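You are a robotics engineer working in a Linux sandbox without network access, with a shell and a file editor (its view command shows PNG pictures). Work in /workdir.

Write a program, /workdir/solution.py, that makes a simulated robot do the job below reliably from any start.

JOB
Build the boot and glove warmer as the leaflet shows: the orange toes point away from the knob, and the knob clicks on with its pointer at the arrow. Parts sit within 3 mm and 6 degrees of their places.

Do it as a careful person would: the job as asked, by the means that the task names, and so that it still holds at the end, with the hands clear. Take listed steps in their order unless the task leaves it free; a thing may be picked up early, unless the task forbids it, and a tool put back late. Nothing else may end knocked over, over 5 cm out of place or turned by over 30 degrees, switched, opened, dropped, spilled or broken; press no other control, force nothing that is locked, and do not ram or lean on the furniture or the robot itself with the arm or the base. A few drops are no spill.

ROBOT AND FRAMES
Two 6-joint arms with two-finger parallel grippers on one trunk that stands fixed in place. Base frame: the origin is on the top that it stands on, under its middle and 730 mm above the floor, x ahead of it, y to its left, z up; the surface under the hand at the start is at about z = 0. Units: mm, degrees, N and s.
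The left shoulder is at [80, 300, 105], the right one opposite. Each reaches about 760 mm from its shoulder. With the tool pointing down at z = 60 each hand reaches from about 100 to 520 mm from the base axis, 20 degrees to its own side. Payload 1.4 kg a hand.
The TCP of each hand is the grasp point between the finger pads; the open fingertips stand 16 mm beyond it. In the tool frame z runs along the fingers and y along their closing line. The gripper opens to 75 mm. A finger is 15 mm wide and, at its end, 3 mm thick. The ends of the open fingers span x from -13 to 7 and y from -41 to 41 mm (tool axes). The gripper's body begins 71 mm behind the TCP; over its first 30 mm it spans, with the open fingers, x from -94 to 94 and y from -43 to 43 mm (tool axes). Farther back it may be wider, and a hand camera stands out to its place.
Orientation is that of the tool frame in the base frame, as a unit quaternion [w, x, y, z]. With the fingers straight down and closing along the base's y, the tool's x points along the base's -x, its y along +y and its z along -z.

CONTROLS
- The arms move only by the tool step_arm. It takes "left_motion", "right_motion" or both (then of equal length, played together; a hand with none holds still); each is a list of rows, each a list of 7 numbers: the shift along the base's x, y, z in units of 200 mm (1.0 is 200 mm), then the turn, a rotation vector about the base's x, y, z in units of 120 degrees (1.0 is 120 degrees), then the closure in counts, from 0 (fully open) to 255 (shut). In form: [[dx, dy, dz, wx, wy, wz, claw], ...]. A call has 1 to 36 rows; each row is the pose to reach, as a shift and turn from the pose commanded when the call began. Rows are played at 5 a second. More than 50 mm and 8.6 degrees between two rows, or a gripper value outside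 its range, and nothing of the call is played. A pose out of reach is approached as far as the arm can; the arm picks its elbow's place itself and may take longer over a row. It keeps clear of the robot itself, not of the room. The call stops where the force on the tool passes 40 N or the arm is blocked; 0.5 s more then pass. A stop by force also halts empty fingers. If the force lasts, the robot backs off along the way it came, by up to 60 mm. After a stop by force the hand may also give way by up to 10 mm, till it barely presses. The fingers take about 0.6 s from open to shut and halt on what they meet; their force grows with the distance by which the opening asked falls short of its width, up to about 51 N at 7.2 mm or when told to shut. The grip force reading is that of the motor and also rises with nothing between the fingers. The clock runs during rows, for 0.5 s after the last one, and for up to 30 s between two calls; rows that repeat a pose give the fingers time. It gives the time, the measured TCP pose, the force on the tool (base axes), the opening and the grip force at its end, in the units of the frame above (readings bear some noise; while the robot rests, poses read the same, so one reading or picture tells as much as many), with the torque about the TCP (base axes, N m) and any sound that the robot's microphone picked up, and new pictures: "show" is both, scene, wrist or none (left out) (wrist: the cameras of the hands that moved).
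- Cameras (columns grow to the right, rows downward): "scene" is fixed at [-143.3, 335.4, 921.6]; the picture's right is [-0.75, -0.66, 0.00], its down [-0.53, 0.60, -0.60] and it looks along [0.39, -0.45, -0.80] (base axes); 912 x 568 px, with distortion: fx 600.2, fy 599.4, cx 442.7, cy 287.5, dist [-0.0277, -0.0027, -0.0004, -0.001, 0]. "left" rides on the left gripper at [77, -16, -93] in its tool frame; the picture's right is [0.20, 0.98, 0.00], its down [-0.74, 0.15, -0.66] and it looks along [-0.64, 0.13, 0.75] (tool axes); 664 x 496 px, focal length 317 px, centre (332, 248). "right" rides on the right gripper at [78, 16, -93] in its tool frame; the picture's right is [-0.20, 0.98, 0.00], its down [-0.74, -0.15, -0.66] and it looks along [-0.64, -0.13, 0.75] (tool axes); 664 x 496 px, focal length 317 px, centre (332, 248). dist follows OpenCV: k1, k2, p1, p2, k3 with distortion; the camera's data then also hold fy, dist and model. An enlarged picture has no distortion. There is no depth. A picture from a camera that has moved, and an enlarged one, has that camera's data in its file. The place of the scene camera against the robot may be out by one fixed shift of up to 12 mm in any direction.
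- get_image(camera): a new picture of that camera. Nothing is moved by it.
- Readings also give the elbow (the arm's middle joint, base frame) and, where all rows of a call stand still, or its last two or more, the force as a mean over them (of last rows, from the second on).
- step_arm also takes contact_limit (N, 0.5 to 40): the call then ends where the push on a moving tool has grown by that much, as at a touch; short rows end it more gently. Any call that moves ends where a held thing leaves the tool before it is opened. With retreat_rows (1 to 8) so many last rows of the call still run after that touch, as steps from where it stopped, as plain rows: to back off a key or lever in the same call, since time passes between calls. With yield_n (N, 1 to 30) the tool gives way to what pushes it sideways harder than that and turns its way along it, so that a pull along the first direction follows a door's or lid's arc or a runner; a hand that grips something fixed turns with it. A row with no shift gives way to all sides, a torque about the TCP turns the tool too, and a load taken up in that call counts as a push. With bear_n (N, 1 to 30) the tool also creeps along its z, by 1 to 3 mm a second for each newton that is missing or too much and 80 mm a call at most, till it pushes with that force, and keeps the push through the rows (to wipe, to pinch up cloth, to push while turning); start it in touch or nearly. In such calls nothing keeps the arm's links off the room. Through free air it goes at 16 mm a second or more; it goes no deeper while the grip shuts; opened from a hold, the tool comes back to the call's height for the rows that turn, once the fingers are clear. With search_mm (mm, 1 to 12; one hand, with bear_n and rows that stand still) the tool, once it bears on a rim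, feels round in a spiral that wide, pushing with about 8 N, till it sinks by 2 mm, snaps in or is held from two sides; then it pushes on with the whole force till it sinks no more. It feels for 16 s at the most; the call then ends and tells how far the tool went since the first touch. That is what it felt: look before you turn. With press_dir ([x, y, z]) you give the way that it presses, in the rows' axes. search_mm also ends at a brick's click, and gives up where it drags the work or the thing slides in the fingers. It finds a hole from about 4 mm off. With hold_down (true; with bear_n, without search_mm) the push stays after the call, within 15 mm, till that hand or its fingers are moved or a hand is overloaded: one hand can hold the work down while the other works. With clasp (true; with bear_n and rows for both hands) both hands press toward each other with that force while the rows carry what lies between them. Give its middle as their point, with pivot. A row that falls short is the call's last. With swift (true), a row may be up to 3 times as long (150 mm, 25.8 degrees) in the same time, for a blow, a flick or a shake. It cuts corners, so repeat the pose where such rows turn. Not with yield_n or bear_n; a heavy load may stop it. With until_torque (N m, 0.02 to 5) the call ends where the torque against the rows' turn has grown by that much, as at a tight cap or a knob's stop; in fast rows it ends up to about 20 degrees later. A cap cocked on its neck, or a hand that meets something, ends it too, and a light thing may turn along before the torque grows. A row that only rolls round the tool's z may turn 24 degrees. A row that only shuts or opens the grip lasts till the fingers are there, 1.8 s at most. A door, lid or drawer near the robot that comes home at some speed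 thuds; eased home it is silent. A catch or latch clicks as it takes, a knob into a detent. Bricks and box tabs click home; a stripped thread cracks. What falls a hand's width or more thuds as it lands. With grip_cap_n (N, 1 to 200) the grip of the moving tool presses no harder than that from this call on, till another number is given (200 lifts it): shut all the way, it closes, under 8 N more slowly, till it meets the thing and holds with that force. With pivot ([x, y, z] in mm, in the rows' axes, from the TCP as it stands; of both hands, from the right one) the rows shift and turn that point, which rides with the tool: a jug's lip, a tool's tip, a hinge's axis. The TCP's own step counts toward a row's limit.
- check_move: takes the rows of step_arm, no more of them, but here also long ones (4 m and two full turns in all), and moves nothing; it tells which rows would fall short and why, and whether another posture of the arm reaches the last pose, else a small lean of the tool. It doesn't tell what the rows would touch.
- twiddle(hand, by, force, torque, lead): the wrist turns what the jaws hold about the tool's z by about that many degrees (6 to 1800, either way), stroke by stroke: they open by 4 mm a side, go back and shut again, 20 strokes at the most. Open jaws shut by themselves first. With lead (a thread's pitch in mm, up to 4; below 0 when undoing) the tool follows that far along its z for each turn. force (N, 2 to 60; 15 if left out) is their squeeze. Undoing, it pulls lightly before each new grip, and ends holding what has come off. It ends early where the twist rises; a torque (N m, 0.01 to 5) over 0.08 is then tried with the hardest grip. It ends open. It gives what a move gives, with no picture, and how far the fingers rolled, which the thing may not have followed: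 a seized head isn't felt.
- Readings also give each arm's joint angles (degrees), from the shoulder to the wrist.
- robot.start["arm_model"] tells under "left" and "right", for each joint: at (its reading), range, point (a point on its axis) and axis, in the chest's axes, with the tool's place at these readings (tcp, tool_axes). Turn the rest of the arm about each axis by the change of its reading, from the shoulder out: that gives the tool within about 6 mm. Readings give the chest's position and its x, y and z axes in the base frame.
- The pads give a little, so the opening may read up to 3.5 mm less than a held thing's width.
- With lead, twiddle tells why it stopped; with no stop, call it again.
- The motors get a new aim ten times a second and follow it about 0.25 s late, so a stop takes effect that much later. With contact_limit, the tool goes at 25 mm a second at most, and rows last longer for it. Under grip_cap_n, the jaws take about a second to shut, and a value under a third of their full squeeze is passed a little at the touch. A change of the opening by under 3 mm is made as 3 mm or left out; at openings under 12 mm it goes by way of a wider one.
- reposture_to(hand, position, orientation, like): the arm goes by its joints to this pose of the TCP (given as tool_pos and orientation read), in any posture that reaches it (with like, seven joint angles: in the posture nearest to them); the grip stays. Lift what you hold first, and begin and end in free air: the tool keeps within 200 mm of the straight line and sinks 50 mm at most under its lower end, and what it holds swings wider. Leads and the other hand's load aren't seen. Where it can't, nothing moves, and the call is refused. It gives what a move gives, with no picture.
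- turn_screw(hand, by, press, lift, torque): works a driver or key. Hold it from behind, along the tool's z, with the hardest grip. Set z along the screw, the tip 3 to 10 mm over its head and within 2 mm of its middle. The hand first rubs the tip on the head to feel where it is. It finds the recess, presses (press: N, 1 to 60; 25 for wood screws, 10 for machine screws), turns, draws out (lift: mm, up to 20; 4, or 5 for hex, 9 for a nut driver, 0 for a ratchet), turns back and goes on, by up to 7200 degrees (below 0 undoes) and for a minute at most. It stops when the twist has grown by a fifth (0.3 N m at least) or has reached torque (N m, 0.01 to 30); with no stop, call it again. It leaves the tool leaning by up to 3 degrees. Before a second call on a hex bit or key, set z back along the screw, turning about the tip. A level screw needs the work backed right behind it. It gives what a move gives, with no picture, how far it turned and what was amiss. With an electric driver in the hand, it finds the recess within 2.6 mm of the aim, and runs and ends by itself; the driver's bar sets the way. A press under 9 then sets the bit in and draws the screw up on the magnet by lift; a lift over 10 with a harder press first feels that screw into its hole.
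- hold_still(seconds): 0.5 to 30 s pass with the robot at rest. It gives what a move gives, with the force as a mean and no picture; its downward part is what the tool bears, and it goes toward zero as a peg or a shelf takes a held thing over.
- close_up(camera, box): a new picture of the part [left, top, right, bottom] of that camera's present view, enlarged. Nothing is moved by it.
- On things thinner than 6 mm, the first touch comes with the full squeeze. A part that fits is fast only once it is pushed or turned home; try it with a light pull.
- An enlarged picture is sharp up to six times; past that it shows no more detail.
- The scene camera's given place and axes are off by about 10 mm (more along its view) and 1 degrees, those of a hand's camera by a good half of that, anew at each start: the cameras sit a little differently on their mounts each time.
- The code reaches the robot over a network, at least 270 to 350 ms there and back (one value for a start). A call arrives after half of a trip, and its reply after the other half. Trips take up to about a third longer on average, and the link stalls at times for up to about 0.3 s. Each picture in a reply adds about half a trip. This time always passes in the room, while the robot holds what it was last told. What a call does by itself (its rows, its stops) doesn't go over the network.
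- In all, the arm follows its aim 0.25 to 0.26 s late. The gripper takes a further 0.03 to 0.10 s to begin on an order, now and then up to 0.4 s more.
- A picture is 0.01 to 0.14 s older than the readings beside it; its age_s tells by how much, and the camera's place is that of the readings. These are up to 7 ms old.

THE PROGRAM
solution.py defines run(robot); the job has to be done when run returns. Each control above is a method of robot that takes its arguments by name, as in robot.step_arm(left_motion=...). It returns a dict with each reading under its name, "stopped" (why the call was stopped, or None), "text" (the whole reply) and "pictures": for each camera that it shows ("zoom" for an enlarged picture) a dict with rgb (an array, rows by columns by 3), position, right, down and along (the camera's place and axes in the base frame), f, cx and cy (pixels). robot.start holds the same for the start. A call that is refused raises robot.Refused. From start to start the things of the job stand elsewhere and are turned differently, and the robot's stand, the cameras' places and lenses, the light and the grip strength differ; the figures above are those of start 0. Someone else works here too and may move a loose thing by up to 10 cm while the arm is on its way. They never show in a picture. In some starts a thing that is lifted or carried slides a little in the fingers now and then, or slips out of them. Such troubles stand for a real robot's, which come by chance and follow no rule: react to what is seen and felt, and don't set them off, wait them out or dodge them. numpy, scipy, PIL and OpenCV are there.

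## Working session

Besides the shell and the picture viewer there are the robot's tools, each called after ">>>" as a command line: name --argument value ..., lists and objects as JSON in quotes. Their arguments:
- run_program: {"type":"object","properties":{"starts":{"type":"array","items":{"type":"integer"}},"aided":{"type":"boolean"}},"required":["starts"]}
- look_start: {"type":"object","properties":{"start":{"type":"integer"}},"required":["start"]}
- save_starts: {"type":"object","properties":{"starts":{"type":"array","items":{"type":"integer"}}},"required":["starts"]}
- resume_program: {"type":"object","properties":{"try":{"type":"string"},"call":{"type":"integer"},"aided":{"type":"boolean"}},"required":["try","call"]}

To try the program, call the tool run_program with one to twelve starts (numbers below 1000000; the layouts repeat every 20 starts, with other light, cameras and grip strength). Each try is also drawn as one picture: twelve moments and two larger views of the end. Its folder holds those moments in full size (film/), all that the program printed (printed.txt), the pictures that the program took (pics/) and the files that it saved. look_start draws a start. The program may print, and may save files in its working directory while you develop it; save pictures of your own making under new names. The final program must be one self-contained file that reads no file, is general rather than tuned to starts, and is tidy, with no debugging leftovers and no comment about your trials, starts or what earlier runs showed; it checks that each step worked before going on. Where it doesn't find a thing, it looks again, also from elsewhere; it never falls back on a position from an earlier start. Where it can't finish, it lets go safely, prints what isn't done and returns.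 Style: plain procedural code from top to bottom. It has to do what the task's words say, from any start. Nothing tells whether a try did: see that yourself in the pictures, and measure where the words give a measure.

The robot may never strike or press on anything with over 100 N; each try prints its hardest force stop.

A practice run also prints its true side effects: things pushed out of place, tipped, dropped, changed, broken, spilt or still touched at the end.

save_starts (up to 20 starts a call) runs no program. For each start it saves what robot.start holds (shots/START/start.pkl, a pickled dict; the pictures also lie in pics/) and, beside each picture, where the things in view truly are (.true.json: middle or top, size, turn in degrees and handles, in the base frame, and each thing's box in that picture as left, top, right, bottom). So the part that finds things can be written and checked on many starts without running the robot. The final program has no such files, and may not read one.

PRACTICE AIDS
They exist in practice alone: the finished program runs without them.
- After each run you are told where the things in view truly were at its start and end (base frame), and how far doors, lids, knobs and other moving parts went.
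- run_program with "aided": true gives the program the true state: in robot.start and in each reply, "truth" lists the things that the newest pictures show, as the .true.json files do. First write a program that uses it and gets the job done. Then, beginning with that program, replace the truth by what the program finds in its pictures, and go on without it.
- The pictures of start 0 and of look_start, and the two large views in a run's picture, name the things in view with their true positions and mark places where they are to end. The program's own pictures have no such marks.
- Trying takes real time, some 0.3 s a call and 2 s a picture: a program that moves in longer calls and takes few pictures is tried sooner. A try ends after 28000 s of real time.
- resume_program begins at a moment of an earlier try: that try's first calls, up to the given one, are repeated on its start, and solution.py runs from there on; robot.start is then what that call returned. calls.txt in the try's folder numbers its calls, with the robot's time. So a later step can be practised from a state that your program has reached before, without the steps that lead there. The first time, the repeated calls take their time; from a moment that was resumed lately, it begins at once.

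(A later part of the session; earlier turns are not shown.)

```bash
cd /workdir; sort -n tmp/mem.txt | tail -1; python3 tmp/odd.py 029 | cut -c1-330; for f in runs/0*/trace.txt; do grep -H -B1 "slipped" $f | grep -v TROUBLE | sed 's/runs.//; s/.trace.txt//' | cut -c1-130; done | grep -v "^--"; grep -B3 TROUBLE runs/029_start309/trace.txt | cut -c1-250
```

```text
2863
start300 | look*1 | done 12 calls 405 looks 123 real 1125 s 
start303 | look*1 ; c52:filter 8→31.5 ; c80:knob 8→8.5 ; c81:knob 12→2.0 | done 12 calls 396 looks 123 real 1127 s 
start307 | look*1 ; c55:filter 8→31.8 | done 12 calls 419 looks 123 real 1152 s 
start308 | look*3 ; c64:filter 8→32.4 ; c249:glove 8→0.4 | done 12 calls 453 looks 125 real 1243 s 
start309 | look*1 ; PICK c33 boot right at [ 32 177 158] tilt 12 $55 TIGHT8 ; TROUBLE c43 the right arm was held up on its way ; PICK c43 boot right at [ 33 176 158] tilt 48 $64 TIGHT27 ; TROUBLE c54 the right arm was held up on its way ; PICK c54 boot left at [ 33 176 158] tilt 0 $70 TIGHT27 ; c101:filter 8→35.4 ; c102:filter 1
start311 | look*1 | done 12 calls 402 looks 123 real 1153 s 
start312 | look*2 ; PICK c61 knob right at [ 130 -375 426] tilt 0 $27 TIGHT-8 ; c107:filter 8→33.5 ; c136:knob 8→8.5 ; c137:knob 12→2.5 | done 12 calls 431 looks 131 real 1264 s 
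start314 | c49:filter 8→28.4 ; rePICK c343 boot right at [ 285 -301 11] tilt 0 $19 | done 12 calls 397 looks 116 real 1081 s 
010_start40-  c145 t287.2 r n11 [ 246.3 -526.2  206.7] part [ -17.  -321.3  156.5] F [-0.9  0.  -0.5] w 0.0  stopped in row 1 (rig
019_start69-  c412 t789.5 r n18 [ 339.2 -438.9  121.9] part [ 102.2 -340.1   83.6] F [-1.8  0.9 -1.6] w 0.0  stopped in row 13 (ri
020_start83-  c431 t787.2 r n18 [306.1 -70.5 289.4] part [127.7 278.8 271.2] F [ 0.1  0.5 -0.2] w 0.0  stopped in row 1 (right han
027_start123-  c338 t642.0 r n6 [139.7  -5.1 278.8] part [-63.7 359.8 247.1] F [-0.2  0.6 -1.7] w 0.0  stopped in row 6 (right han
  c41 t120.2 r n1 [ -7.6 189.9  54.2]  F [-0.8 -1.  -1.1] w 55.1   right hand out of reach, approached as far as the arm can: row 1 (row 1: the arm would meet the robot's body; short by 7.0 mm and 0.0 degrees)
  c42 t121.3 r n1 [ -7.6 189.9  54.2]  F [-1.2 -0.9 -0.5] w 55.1   right hand out of reach, approached as far as the arm can: row 1 (row 1: the arm would meet the robot's body; short by 8.0 mm and 0.0 degrees)
  c43 t122.3 r n1 [ -7.6 189.9  54.2]  F [ 0.3 -1.7  0.4] w 55.1   right hand out of reach, approached as far as the arm can: row 1 (row 1: the arm would meet the robot's body; short by 7.0 mm and 0.0 degrees)
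TROUBLE c43 the right arm was held up on its way
--
  c52 t136.2 r n1 [ 46.9 158.1  59.1]  F [-0.4 -0.5  1.2] w 62.1   right hand out of reach, approached as far as the arm can: row 1 (row 1: the arm would meet the robot's body; short by 6.0 mm and 0.0 degrees)
  c53 t137.2 r n1 [ 46.9 158.1  59.1]  F [-0.3  0.2  0.5] w 62.1   right hand out of reach, approached as far as the arm can: row 1 (row 1: the arm would meet the robot's body; short by 6.0 mm and 0.0 degrees)
  c54 t138.3 r n1 [ 47.1 158.2  59.1]  F [-0.3 -0.8  0.8] w 62.1   right hand out of reach, approached as far as the arm can: row 1 (row 1: the arm would meet the robot's body; short by 5.0 mm and 0.0 degrees)
TROUBLE c54 the right arm was held up on its way
```

```bash
cd /workdir && cat build.sh && ./build.sh && wc -l solution.py && python3 -c "import ast;ast.parse(open('solution.py').read());print('ok')" && grep -n -i -E "debug|trace|open\(|pickle|imwrite|start [0-9]|run 0" solution.py | head -20
```

```text
#!/bin/bash
# ./build.sh            final program;   ./build.sh dbg [extra.py ...]   with tracing and overrides
cd /workdir
if [ "$1" = dbg ]; then shift; cat src/[a-f]_*.py src/z_debug.py "$@" > solution.py; else cat src/[a-f]_*.py > solution.py; fi
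cat src/[a-f]_*.py > dev/lib.py
python3 -m py_compile solution.py
2034 solution.py
ok
[ctx7] run 014 (60-63,69,70,72,73 aided): 60,61,70,72,73 OK; 62 boot twisted 7deg then lost; 63 boot (35,-106) not found; 69 held up/boot (10,180)
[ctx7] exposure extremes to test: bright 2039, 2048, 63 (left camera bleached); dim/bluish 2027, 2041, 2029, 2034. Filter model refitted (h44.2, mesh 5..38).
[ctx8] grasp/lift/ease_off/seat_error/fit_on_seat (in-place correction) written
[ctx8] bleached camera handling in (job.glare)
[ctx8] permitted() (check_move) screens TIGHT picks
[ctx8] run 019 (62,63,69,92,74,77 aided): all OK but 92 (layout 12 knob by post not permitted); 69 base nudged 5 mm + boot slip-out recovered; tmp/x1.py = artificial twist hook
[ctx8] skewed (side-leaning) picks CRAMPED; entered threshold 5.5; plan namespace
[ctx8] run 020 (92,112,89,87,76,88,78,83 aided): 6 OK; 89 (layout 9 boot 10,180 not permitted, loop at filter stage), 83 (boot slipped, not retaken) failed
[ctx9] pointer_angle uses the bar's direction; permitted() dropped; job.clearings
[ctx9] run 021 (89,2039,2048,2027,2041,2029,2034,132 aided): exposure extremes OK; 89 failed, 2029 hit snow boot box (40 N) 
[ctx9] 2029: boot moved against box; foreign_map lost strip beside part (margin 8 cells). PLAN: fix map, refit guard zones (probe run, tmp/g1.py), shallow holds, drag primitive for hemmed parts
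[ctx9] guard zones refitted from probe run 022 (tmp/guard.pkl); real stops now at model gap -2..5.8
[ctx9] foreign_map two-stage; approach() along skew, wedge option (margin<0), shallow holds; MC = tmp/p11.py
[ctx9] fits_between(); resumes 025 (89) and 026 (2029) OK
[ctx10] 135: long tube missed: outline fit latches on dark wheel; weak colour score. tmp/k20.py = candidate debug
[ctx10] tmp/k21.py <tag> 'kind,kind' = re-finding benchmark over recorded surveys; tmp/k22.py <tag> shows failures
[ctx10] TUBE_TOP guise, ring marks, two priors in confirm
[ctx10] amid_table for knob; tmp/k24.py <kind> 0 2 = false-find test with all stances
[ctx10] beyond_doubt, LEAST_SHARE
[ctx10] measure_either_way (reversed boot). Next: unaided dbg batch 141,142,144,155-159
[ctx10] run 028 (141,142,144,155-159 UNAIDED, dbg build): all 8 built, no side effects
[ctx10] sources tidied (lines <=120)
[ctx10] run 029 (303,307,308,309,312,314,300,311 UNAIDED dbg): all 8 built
```

```bash
cd /workdir && sed -n 1,420p solution.py
```

```text
"""Build the boot and glove warmer in the order of its leaflet.

The hand cameras survey the table and are calibrated on the fingers and on the things they see.
Each part is then measured where it stands, gripped, measured again in the hand, lined up over
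its seat, pushed home and checked. Units are mm, degrees and N; poses are 4 x 4 matrices, and
most functions of poses and joint angles also take arrays of them.
"""
from types import SimpleNamespace

import cv2
import numpy as np
from scipy.linalg import block_diag
from scipy.sparse.csgraph import dijkstra
from scipy.spatial import cKDTree
from scipy.spatial.transform import Rotation


class Trouble(Exception):
    """A step did not work, but may be tried again."""


class Failure(Exception):
    """The job can't be finished."""


# ---------------------------------------------------------------- poses

def rotation(axis, angle):
    c, s = np.cos(np.radians(angle)), np.sin(np.radians(angle))
    i, j = (axis + 1) % 3, (axis + 2) % 3
    T = np.zeros(np.shape(angle) + (4, 4))
    T[..., axis, axis] = T[..., 3, 3] = 1
    T[..., i, i], T[..., i, j], T[..., j, i], T[..., j, j] = c, -s, s, c
    return T


def rot_x(angle):
    return rotation(0, angle)


def rot_y(angle):
    return rotation(1, angle)


def rot_z(angle):
    return rotation(2, angle)


def shift(x, y, z):
    T = np.zeros(np.broadcast(x, y, z).shape + (4, 4)) + np.eye(4)
    T[..., 0, 3], T[..., 1, 3], T[..., 2, 3] = x, y, z
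    return T


def pose(axes, position):
    T = np.eye(4)
    T[:3, :3], T[:3, 3] = axes, position
    return T


def inverse(T):
    return np.linalg.inv(T)


def apply(T, points):
    if np.ndim(points) == 1:
        return T[..., :3, :3] @ points + T[..., :3, 3]
    return np.asarray(points) @ T[..., :3, :3].swapaxes(-1, -2) + T[..., None, :3, 3]


def from_twist(twist):
    """Pose from six numbers: a shift and a rotation vector."""
    T = shift(twist[..., 0], twist[..., 1], twist[..., 2])
    T[..., :3, :3] = Rotation.from_rotvec(twist[..., 3:], degrees=True).as_matrix()
    return T


def to_twist(T):
    return np.concatenate([T[..., :3, 3], Rotation.from_matrix(T[..., :3, :3]).as_rotvec(degrees=True)], axis=-1)


def gap(A, B):
    """Distance and angle between two poses."""
    cosine = (np.sum(A[..., :3, :3] * B[..., :3, :3], axis=(-1, -2)) - 1) / 2
    return np.linalg.norm(A[..., :3, 3] - B[..., :3, 3], axis=-1), np.degrees(np.arccos(np.clip(cosine, -1, 1)))


def heading(T):
    return np.degrees(np.arctan2(T[1, 0], T[0, 0]))


def lean(T):
    return np.degrees(np.arccos(np.clip(T[..., 2, 2], -1, 1)))


# ---------------------------------------------------------------- the arms

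SIDE = {'left': -1.0, 'right': 1.0}
OTHER = {'left': 'right', 'right': 'left'}
JOINT_LOW = np.array([-148.0, -88, 2, -88, 2, -118])
JOINT_HIGH = np.array([173.0, 118, 158, 88, 178, 118])
TOOL_DOWN = rot_y(180)
UPPER_ARM, FOREARM, WRIST = 264.0, (245.0, 60.0), 74.0
TOOL_OFFSET = np.array([44.0, 0, 166.3])


def arm_origin(hand):
    return np.array([60.0, -300 * SIDE[hand], 104.9])


def link_poses(hand, q):
    """Frames of the six links and of the tool."""
    s, q = SIDE[hand], np.moveaxis(q, -1, 0)
    frames = [shift(*arm_origin(hand)) @ rot_z(s * q[0])]
    for step in (shift(20, 0, 0) @ rot_y(q[1]),
                 shift(0, 0, UPPER_ARM) @ rot_y(q[2] - 90),
                 shift(FOREARM[0], 0, FOREARM[1]) @ rot_y(q[3] - 90),
                 shift(0, 0, -WRIST) @ rot_x(s * (90 - q[4])),
                 rot_z(-s * q[5]),
                 TOOL_DOWN @ shift(*TOOL_OFFSET)):
        frames.append(frames[-1] @ step)
    return frames


def tool_pose(hand, q):
    return link_poses(hand, q)[-1]


def solve_joints(hand, T):
    """Elbow-up joint angles for a tool pose, with NaN among them if it is too far away."""
    s = SIDE[hand]
    wrist = apply(T, -TOOL_OFFSET) - arm_origin(hand)
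    yaw = np.arctan2(wrist[..., 1], wrist[..., 0])
    M = rot_z(-np.degrees(yaw)) @ T @ TOOL_DOWN
    pitch = np.arctan2(M[..., 0, 2], M[..., 2, 2])
    side = np.arcsin(-np.clip(M[..., 1, 2], -1, 1))
    roll = np.arctan2(M[..., 1, 0], M[..., 1, 1])
    x = np.hypot(wrist[..., 0], wrist[..., 1]) - 20 + WRIST * np.sin(pitch)
    z = wrist[..., 2] + WRIST * np.cos(pitch)
    a, b, d = UPPER_ARM, np.hypot(*FOREARM), np.hypot(x, z)
    d = np.where((d > 20) & (d < a + b - 3), d, np.nan)
    shoulder = np.arctan2(x, z) - np.arccos((a * a + d * d - b * b) / (2 * a * d))
    elbow = np.arccos((d * d - a * a - b * b) / (2 * a * b)) + np.arctan2(FOREARM[1], FOREARM[0])
    return np.degrees(np.stack([s * yaw, shoulder, elbow, pitch - shoulder - elbow + np.pi,
                                np.pi / 2 - s * side, -s * roll], axis=-1))


def gravity_torques(q):
    """Torques of the arm's own weight about its joints, in N m."""
    upper, fore, wrist = np.moveaxis(np.radians(np.cumsum(q[..., 1:4], axis=-1) - (0, 90, 180)), -1, 0)
    loads = np.stack([8.2 * np.sin(upper), 4.8 * np.cos(fore - 0.26), -1.5 * np.sin(wrist)], axis=-1)
    return loads @ np.array([[0, 1, 0, 0, 0, 0], [0, 1, 1, 0, 0, 0], [0, 1, 1, 1, 0, 0]])


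def sensitivity(model, state, used):
    """Change of the model's pose, as a twist, with each of the used entries of the state."""
    A = np.zeros((6, len(state)))
    A[:, used] = to_twist(inverse(model(state)) @ model(state + 0.01 * np.eye(len(state))[used])).T / 0.01
    return A


def read_joints(reply, hand):
    """Joint angles, refined by the finer reading of the tool's pose."""
    w, x, y, z = reply[hand + '_orientation']
    q = np.delete(np.array(reply[hand + '_joint angles'], float), 2)
    reading = pose(Rotation.from_quat([x, y, z, w]).as_matrix(), reply[hand + '_tool_pos'])
    miss = to_twist(inverse(tool_pose(hand, q)) @ reading)
    A = sensitivity(lambda angles: tool_pose(hand, angles), q, np.arange(6))
    return q + np.linalg.solve(A.T @ A + np.eye(6), A.T @ miss)


def camera_mount(hand):
    s = SIDE[hand]
    axes = np.array([[-0.2035 * s, 0.979, 0], [-0.7385, -0.1535 * s, -0.6565], [-0.643, -0.1335 * s, 0.754]])
    return pose(Rotation.from_matrix(axes.T).as_matrix(), (77.0, 16.0 * s, -93.0))


# ---------------------------------------------------------------- calibration
# One state vector holds five groups of six numbers for each arm: the joints' offsets, scale errors
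# and sag under load, and the errors in the mounts of the arm and of its camera. After them come
# the place and heading of each thing on the table.

MOUNT = {hand: camera_mount(hand) for hand in SIDE}
ARM_STATE = {'left': slice(0, 30), 'right': slice(30, 60)}
ARM_MEAN = np.ravel([[0] * 6, [0] * 6, [0, 0.2, 0.03, 0.45, 0, 0], [0, 0, 0, 0, -0.3, 0], [0] * 6])
ARM_SPREAD = np.ravel([[0.8, 0.8, 0.8, 2, 2, 4], [0.5] * 6, [0.01, 0.2, 0.1, 0.4, 0.01, 0.01],
                       [9, 6, 4, 0.3, 0.5, 0.01], [4, 4, 8, 0.6, 0.6, 0.6]])
JOINT_PLAY = np.array([0.12, 0.08, 0.08, 0.15, 0.15, 0.15])


def joint_errors(state, hand, q):
    arm = state[..., ARM_STATE[hand]]
    return arm[..., :6] + arm[..., 6:12] * (q - (0, 0, 90, 0, 90, 0)) / 100 + arm[..., 12:18] * gravity_torques(q)


def arm_error(state, hand):
    origin = arm_origin(hand)
    return shift(*origin) @ from_twist(state[..., ARM_STATE[hand]][..., 18:24]) @ shift(*-origin)


def true_links(state, hand, q):
    """Where the links and the tool truly are at these joint readings."""
    error = arm_error(state, hand)
    return [error @ T for T in link_poses(hand, q + joint_errors(state, hand, q))]


def true_tool(state, hand, q):
    return true_links(state, hand, q)[-1]


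def true_mount(state, hand):
    return MOUNT[hand] @ from_twist(state[..., ARM_STATE[hand]][..., 24:])


def true_camera(state, hand, q):
    return true_tool(state, hand, q) @ true_mount(state, hand)


def joints_for(state, hand, T):
    """Joint readings at which the tool truly has the pose T."""
    q = solve_joints(hand, inverse(arm_error(state, hand)) @ T)
    return q - joint_errors(state, hand, q - joint_errors(state, hand, q))


def joint_room(q):
    """Degrees left to the nearest joint limit."""
    return np.nan_to_num(np.minimum(q - JOINT_LOW, JOINT_HIGH - q).min(-1), nan=-99)


def thing_pose(state, thing):
    x, y, turn = np.moveaxis(state[..., thing.slot], -1, 0)
    return shift(x, y, 0) @ rot_z(turn) @ thing.stance


# ---------------------------------------------------------------- shapes of the parts
# A shape is a list of convex pieces and a table of marks: edges drawn on its faces. A row of that
# table holds a point, the edge's direction, the face's normal and the edge's sign: 1 if the mark
# is darker than its surroundings, -1 if it is lighter.

def directions(around, levels):
    return np.array([[np.cos(up) * np.cos(a), np.cos(up) * np.sin(a), np.sin(up)]
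                     for up in np.linspace(-np.pi / 2, np.pi / 2, levels + 2)[1:-1]
                     for a in np.arange(around) * 2 * np.pi / around] + [[0, 0, 1], [0, 0, -1]])


FACETS = directions(16, 7)
MIXTURES = np.random.default_rng(0).dirichlet(np.full(len(FACETS[::3]), 0.06), 40)


def piece(points, distinct=False):
    """Convex hull of the points, with a few samples inside. A distinct piece stands out even from its own shape."""
    points = np.asarray(points, float)
    centre = (points.min(0) + points.max(0)) / 2
    samples = MIXTURES @ points[np.argmax(points @ FACETS[::3].T, axis=0)]
    return SimpleNamespace(points=points, reach=(points @ FACETS.T).max(0), centre=centre, samples=samples,
                           radius=np.linalg.norm(points - centre, axis=1).max(), distinct=distinct)


def turned(profile, x=0.0, y=0.0, distinct=False):
    """Convex solid of revolution from (radius, height) pairs."""
    angles = np.arange(64) * np.pi / 32
    return piece(np.vstack([np.c_[x + r * np.cos(angles), y + r * np.sin(angles), np.full(64, z)]
                            for r, z in profile]), distinct)


def rounded(corners, radius):
    """Convex hull of equal balls."""
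    return piece((np.array(corners, float)[:, None] + radius * FACETS).reshape(-1, 3))


def block(low, high, radius=0.0):
    corners = [(x, y, z) for x in (low[0] + radius, high[0] - radius)
               for y in (low[1] + radius, high[1] - radius) for z in (low[2] + radius, high[2] - radius)]
    return rounded(corners, radius) if radius else piece(corners)


def mark(corners, sign, spacing=3.0):
    """Edges of a flat polygon whose corners run anticlockwise, seen from outside."""
    corners = np.array(corners, float)
    normal = np.cross(corners[1] - corners[0], corners[2] - corners[1])
    rows = []
    for a, b in zip(corners, np.roll(corners, -1, 0)):
        length = np.linalg.norm(b - a)
        count = max(1, int(length / spacing))
        for k in range(count):
            rows.append([*(a + (b - a) * (k + 1) / (count + 1)), *(b - a) / length,
                         *normal / np.linalg.norm(normal), sign])
    return np.array(rows)


def bar(x0, x1, half_width, z, sign, turn=0.0, origin=(0, 0, 0)):
    corners = [(x0, -half_width, z), (x1, -half_width, z), (x1, half_width, z), (x0, half_width, z)]
    return mark(apply(shift(*origin) @ rot_z(turn), corners), sign)


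def grille(x, y, z):
    """The eight openings in a spigot of the base."""
    rows = []
    for k in range(8):
        for angle in (15, 30):
            T = shift(x, y, z) @ rot_z(45 * k + angle)
            rows.append([*apply(T, (13.3, 0, 0)), *T[:3, 1], 0, 0, 1, 1])
        T = shift(x, y, z) @ rot_z(45 * k)
        for r in (6.5, 11.0):
            rows += [[*apply(T, (r, 1.15 * s, 0)), *T[:3, 0] * s, 0, 0, 1, 1] for s in (1, -1)]
    return np.array(rows)


def spigot(z, x=0.0, y=0.0, distinct=False):
    return turned([(16.95, z), (16.95, z + 16.1), (15.15, z + 17.9)], x, y, distinct)


def shape(pieces, marks=(), **facts):
    points = np.vstack([p.points for p in pieces])
    low, high = points.min(0), points.max(0)
    return SimpleNamespace(pieces=pieces, points=points, marks=np.vstack([np.zeros((0, 10)), *marks]),
                           low=low, high=high, middle=(low + high) / 2, **facts)


def ring(radius, z, count):
    """Edges round a dark disc on a part's axis."""
    return np.array([[*apply(T, (radius, 0, z)), *T[:3, 1], 0, 0, 1, 1] for T in rot_z(np.arange(count) * 360 / count)])


def tube_shape(length, colour, marks):
    body = turned([(20.4, 0), (21, 0.6), (21, length - 0.6), (20.4, length)])
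    return shape([body, spigot(length)], marks, colours=[colour], round=True)


def boot_shape():
    outline = [(-16.6, 26.3), (20.2, 26.3), (47.7, 42.7), (47.7, 45), (46.2, 48.3), (-13.8, 51.6), (-16.5, 49.9)]
    body = rounded([(x, y, z) for x, z in outline for y in (-16.7, 16.7)], 4.4)
    vents = [bar(8.12 * k - 0.2, 8.12 * k + 3.15, 13.2, 55.4 - 0.41 * k, 1) for k in range(5)]
    return shape([turned([(20.4, 0), (21, 0.6), (21, 23)]), body], vents, colours=['orange'], round=False)


def filter_shape():
    mesh = [mark([(6.2 * s, y * s, z) for y, z in ((-29.9, 5.1), (29.9, 5.1), (29.9, 37.9), (-29.9, 37.9))], 1)
            for s in (1, -1)]
    return shape([block((-6, -35, 0), (6, 35, 44.2), 1.3), block((-5.9, -15, 41), (5.9, 15, 62), 1.6)], mesh,
                 colours=['pale', 'black', 'brown'], round=False)


FRONT_SEATS = [(-36.0, 97.0), (-36.0, -97.0)]
REAR_SEATS = [(42.0, 55.0), (42.0, -55.0)]
SLOT_X, SHAFT_X, DECK, REST_FLOOR = -4.0, -46.0, 60.0, 5.0


def base_shape():
    seats = FRONT_SEATS + REAR_SEATS
    marks = [grille(x, y, DECK + 17.9) for x, y in seats] + [bar(SLOT_X - 6.5, SLOT_X + 6.5, 35.5, DECK, 1)]
    marks += [bar(17.7, 22.3, 0.8, DECK + 0.35, -1, 30 * k, (-44, 0, 0)) for k in range(-4, 5)]
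    marks.append(mark([(-60, 0, DECK + 0.35), (-68.3, 4.3, DECK + 0.35), (-68.3, -4.3, DECK + 0.35)], -1, 2.5))
    vent = np.array([(-75.2, 1.65, 15.7), (-75.2, -1.65, 15.7), (-75.2, -1.65, 48.1), (-75.2, 1.65, 48.1)])
    marks += [mark(vent + (0, y, 0), 1, 20) for k in range(7) for y in (73.5 + 7 * k, -73.5 - 7 * k)]
    pieces = [block((-74.9, -129.8, 3.8), (74.8, 129.8, DECK), 6)] + [spigot(DECK, x, y, True) for x, y in seats]
    pieces.append(turned([(3, DECK), (3, DECK + 10), (1.8, DECK + 11.2)], SHAFT_X, 0, True))
    return shape(pieces, marks, colours=['blue'], round=False)


SHAPES = {
    'base': base_shape(),
    'filter': filter_shape(),
    'rest': shape([block((-22, -44, 0), (22, 44, 18), 1)], colours=['brown'], round=False),
    'knob': shape([turned([(15, 0), (15, 8), (14.2, 17), (13.5, 18)])], colours=['pale'], round=True),
    'short tube': tube_shape(70, 'black', [ring(13.3, 88, 17)]),
    'long tube': tube_shape(100, 'pale', [ring(13.3, 118, 29)]),
    'glove nozzle': shape([turned([(20.4, 0), (21, 0.6), (21, 28), (18.5, 44), (14, 59), (12.5, 62.5), (10, 64)])],
                          colours=['yellow'], round=True),
    'boot nozzle': boot_shape(),
}
TUBE_TOP = shape([turned([(21, 75), (21, 100)]), spigot(100)])


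def resting(kind, turns):
    """Poses of a part that lies on the table, turned in these ways, with its middle over the origin."""
    form = SHAPES[kind]
    return [shift(*-apply(T, form.middle)[:2], -apply(T, form.points)[:, 2].min()) @ T for T in turns]


# The ways in which each thing may rest: as it is laid out, then as it may be after a fall.
STANCES = {
    'base': [np.eye(4)],
    'filter': [shift(0, 0, REST_FLOOR)] + resting('filter', rot_y([90, 0])),
    'knob': resting('knob', rot_y([0, 93, 180])),
    'short tube': resting('short tube', rot_y([0, 90, 180])),
    'glove nozzle': resting('glove nozzle', rot_y([0, 90, 103])),
    'long tube': resting('long tube', rot_y([0, 90, 180])),
    'boot nozzle': [np.eye(4)] + resting('boot nozzle', [*rot_y([-90, 177, 54]), *rot_x([90, -90])]),
}

# A finger's outer front edge, inner back edge and four sections, as (x, distance from the pad, z) in the tool frame.
FINGER_FRONT = [(6.9, 2.6, 15.6), (6.8, 5, 3.1), (6.9, 7.4, -11.1),
                (7.2, 10.4, -19.2), (7.1, 16.7, -33.9), (7.1, 19.6, -41)]
FINGER_BACK = [(6.2, 0.1, 15.5), (-3.9, 0.1, 15.4), (-15.4, 0.1, 3), (-20.6, 0.4, -2.8), (-42.4, 1.8, -27)]
FINGER_SECTIONS = [[(7, 0, 16), (7, 3, 16), (-4, 0, 16), (-4, 3, 16)],
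                   [(7, 0, -11), (7, 7.5, -11), (-28, 0, -11), (-28, 6, -11)],
                   [(9, 0, -41), (9, 20, -41), (-56, 0, -41), (-56, 15, -41)],
                   [(14, 0, -66), (14, 22, -66), (-78, 0, -66), (-78, 22, -66)]]


def hand_shape(opening):
    pieces = [piece([(x, s * (opening / 2 + y), z) for x, y, z in lower + upper])
              for lower, upper in zip(FINGER_SECTIONS, FINGER_SECTIONS[1:]) for s in (1, -1)]
    return shape(pieces + [block((-94, -58, -100), (10, 58, -62))], colours=['black', 'pale', 'blue'])


def finger_edges(opening):
    """Outline of the fingers as the hand's own camera sees it: points, directions and signs."""
    rows = []
    for s in (1, -1):
        line = np.array([(x, s * (opening / 2 + y), z) for x, y, z in FINGER_FRONT[::-1] + FINGER_BACK])[::s]
        for a, b in zip(line, line[1:]):
            length = np.linalg.norm(b - a)
            count = max(1, int(length / 1.5))
            rows += [[*(a + (b - a) * (k + 0.5) / count), *(b - a) / length, 1] for k in range(count)]
    return np.array(rows)


def rod(a, b, radius):
```

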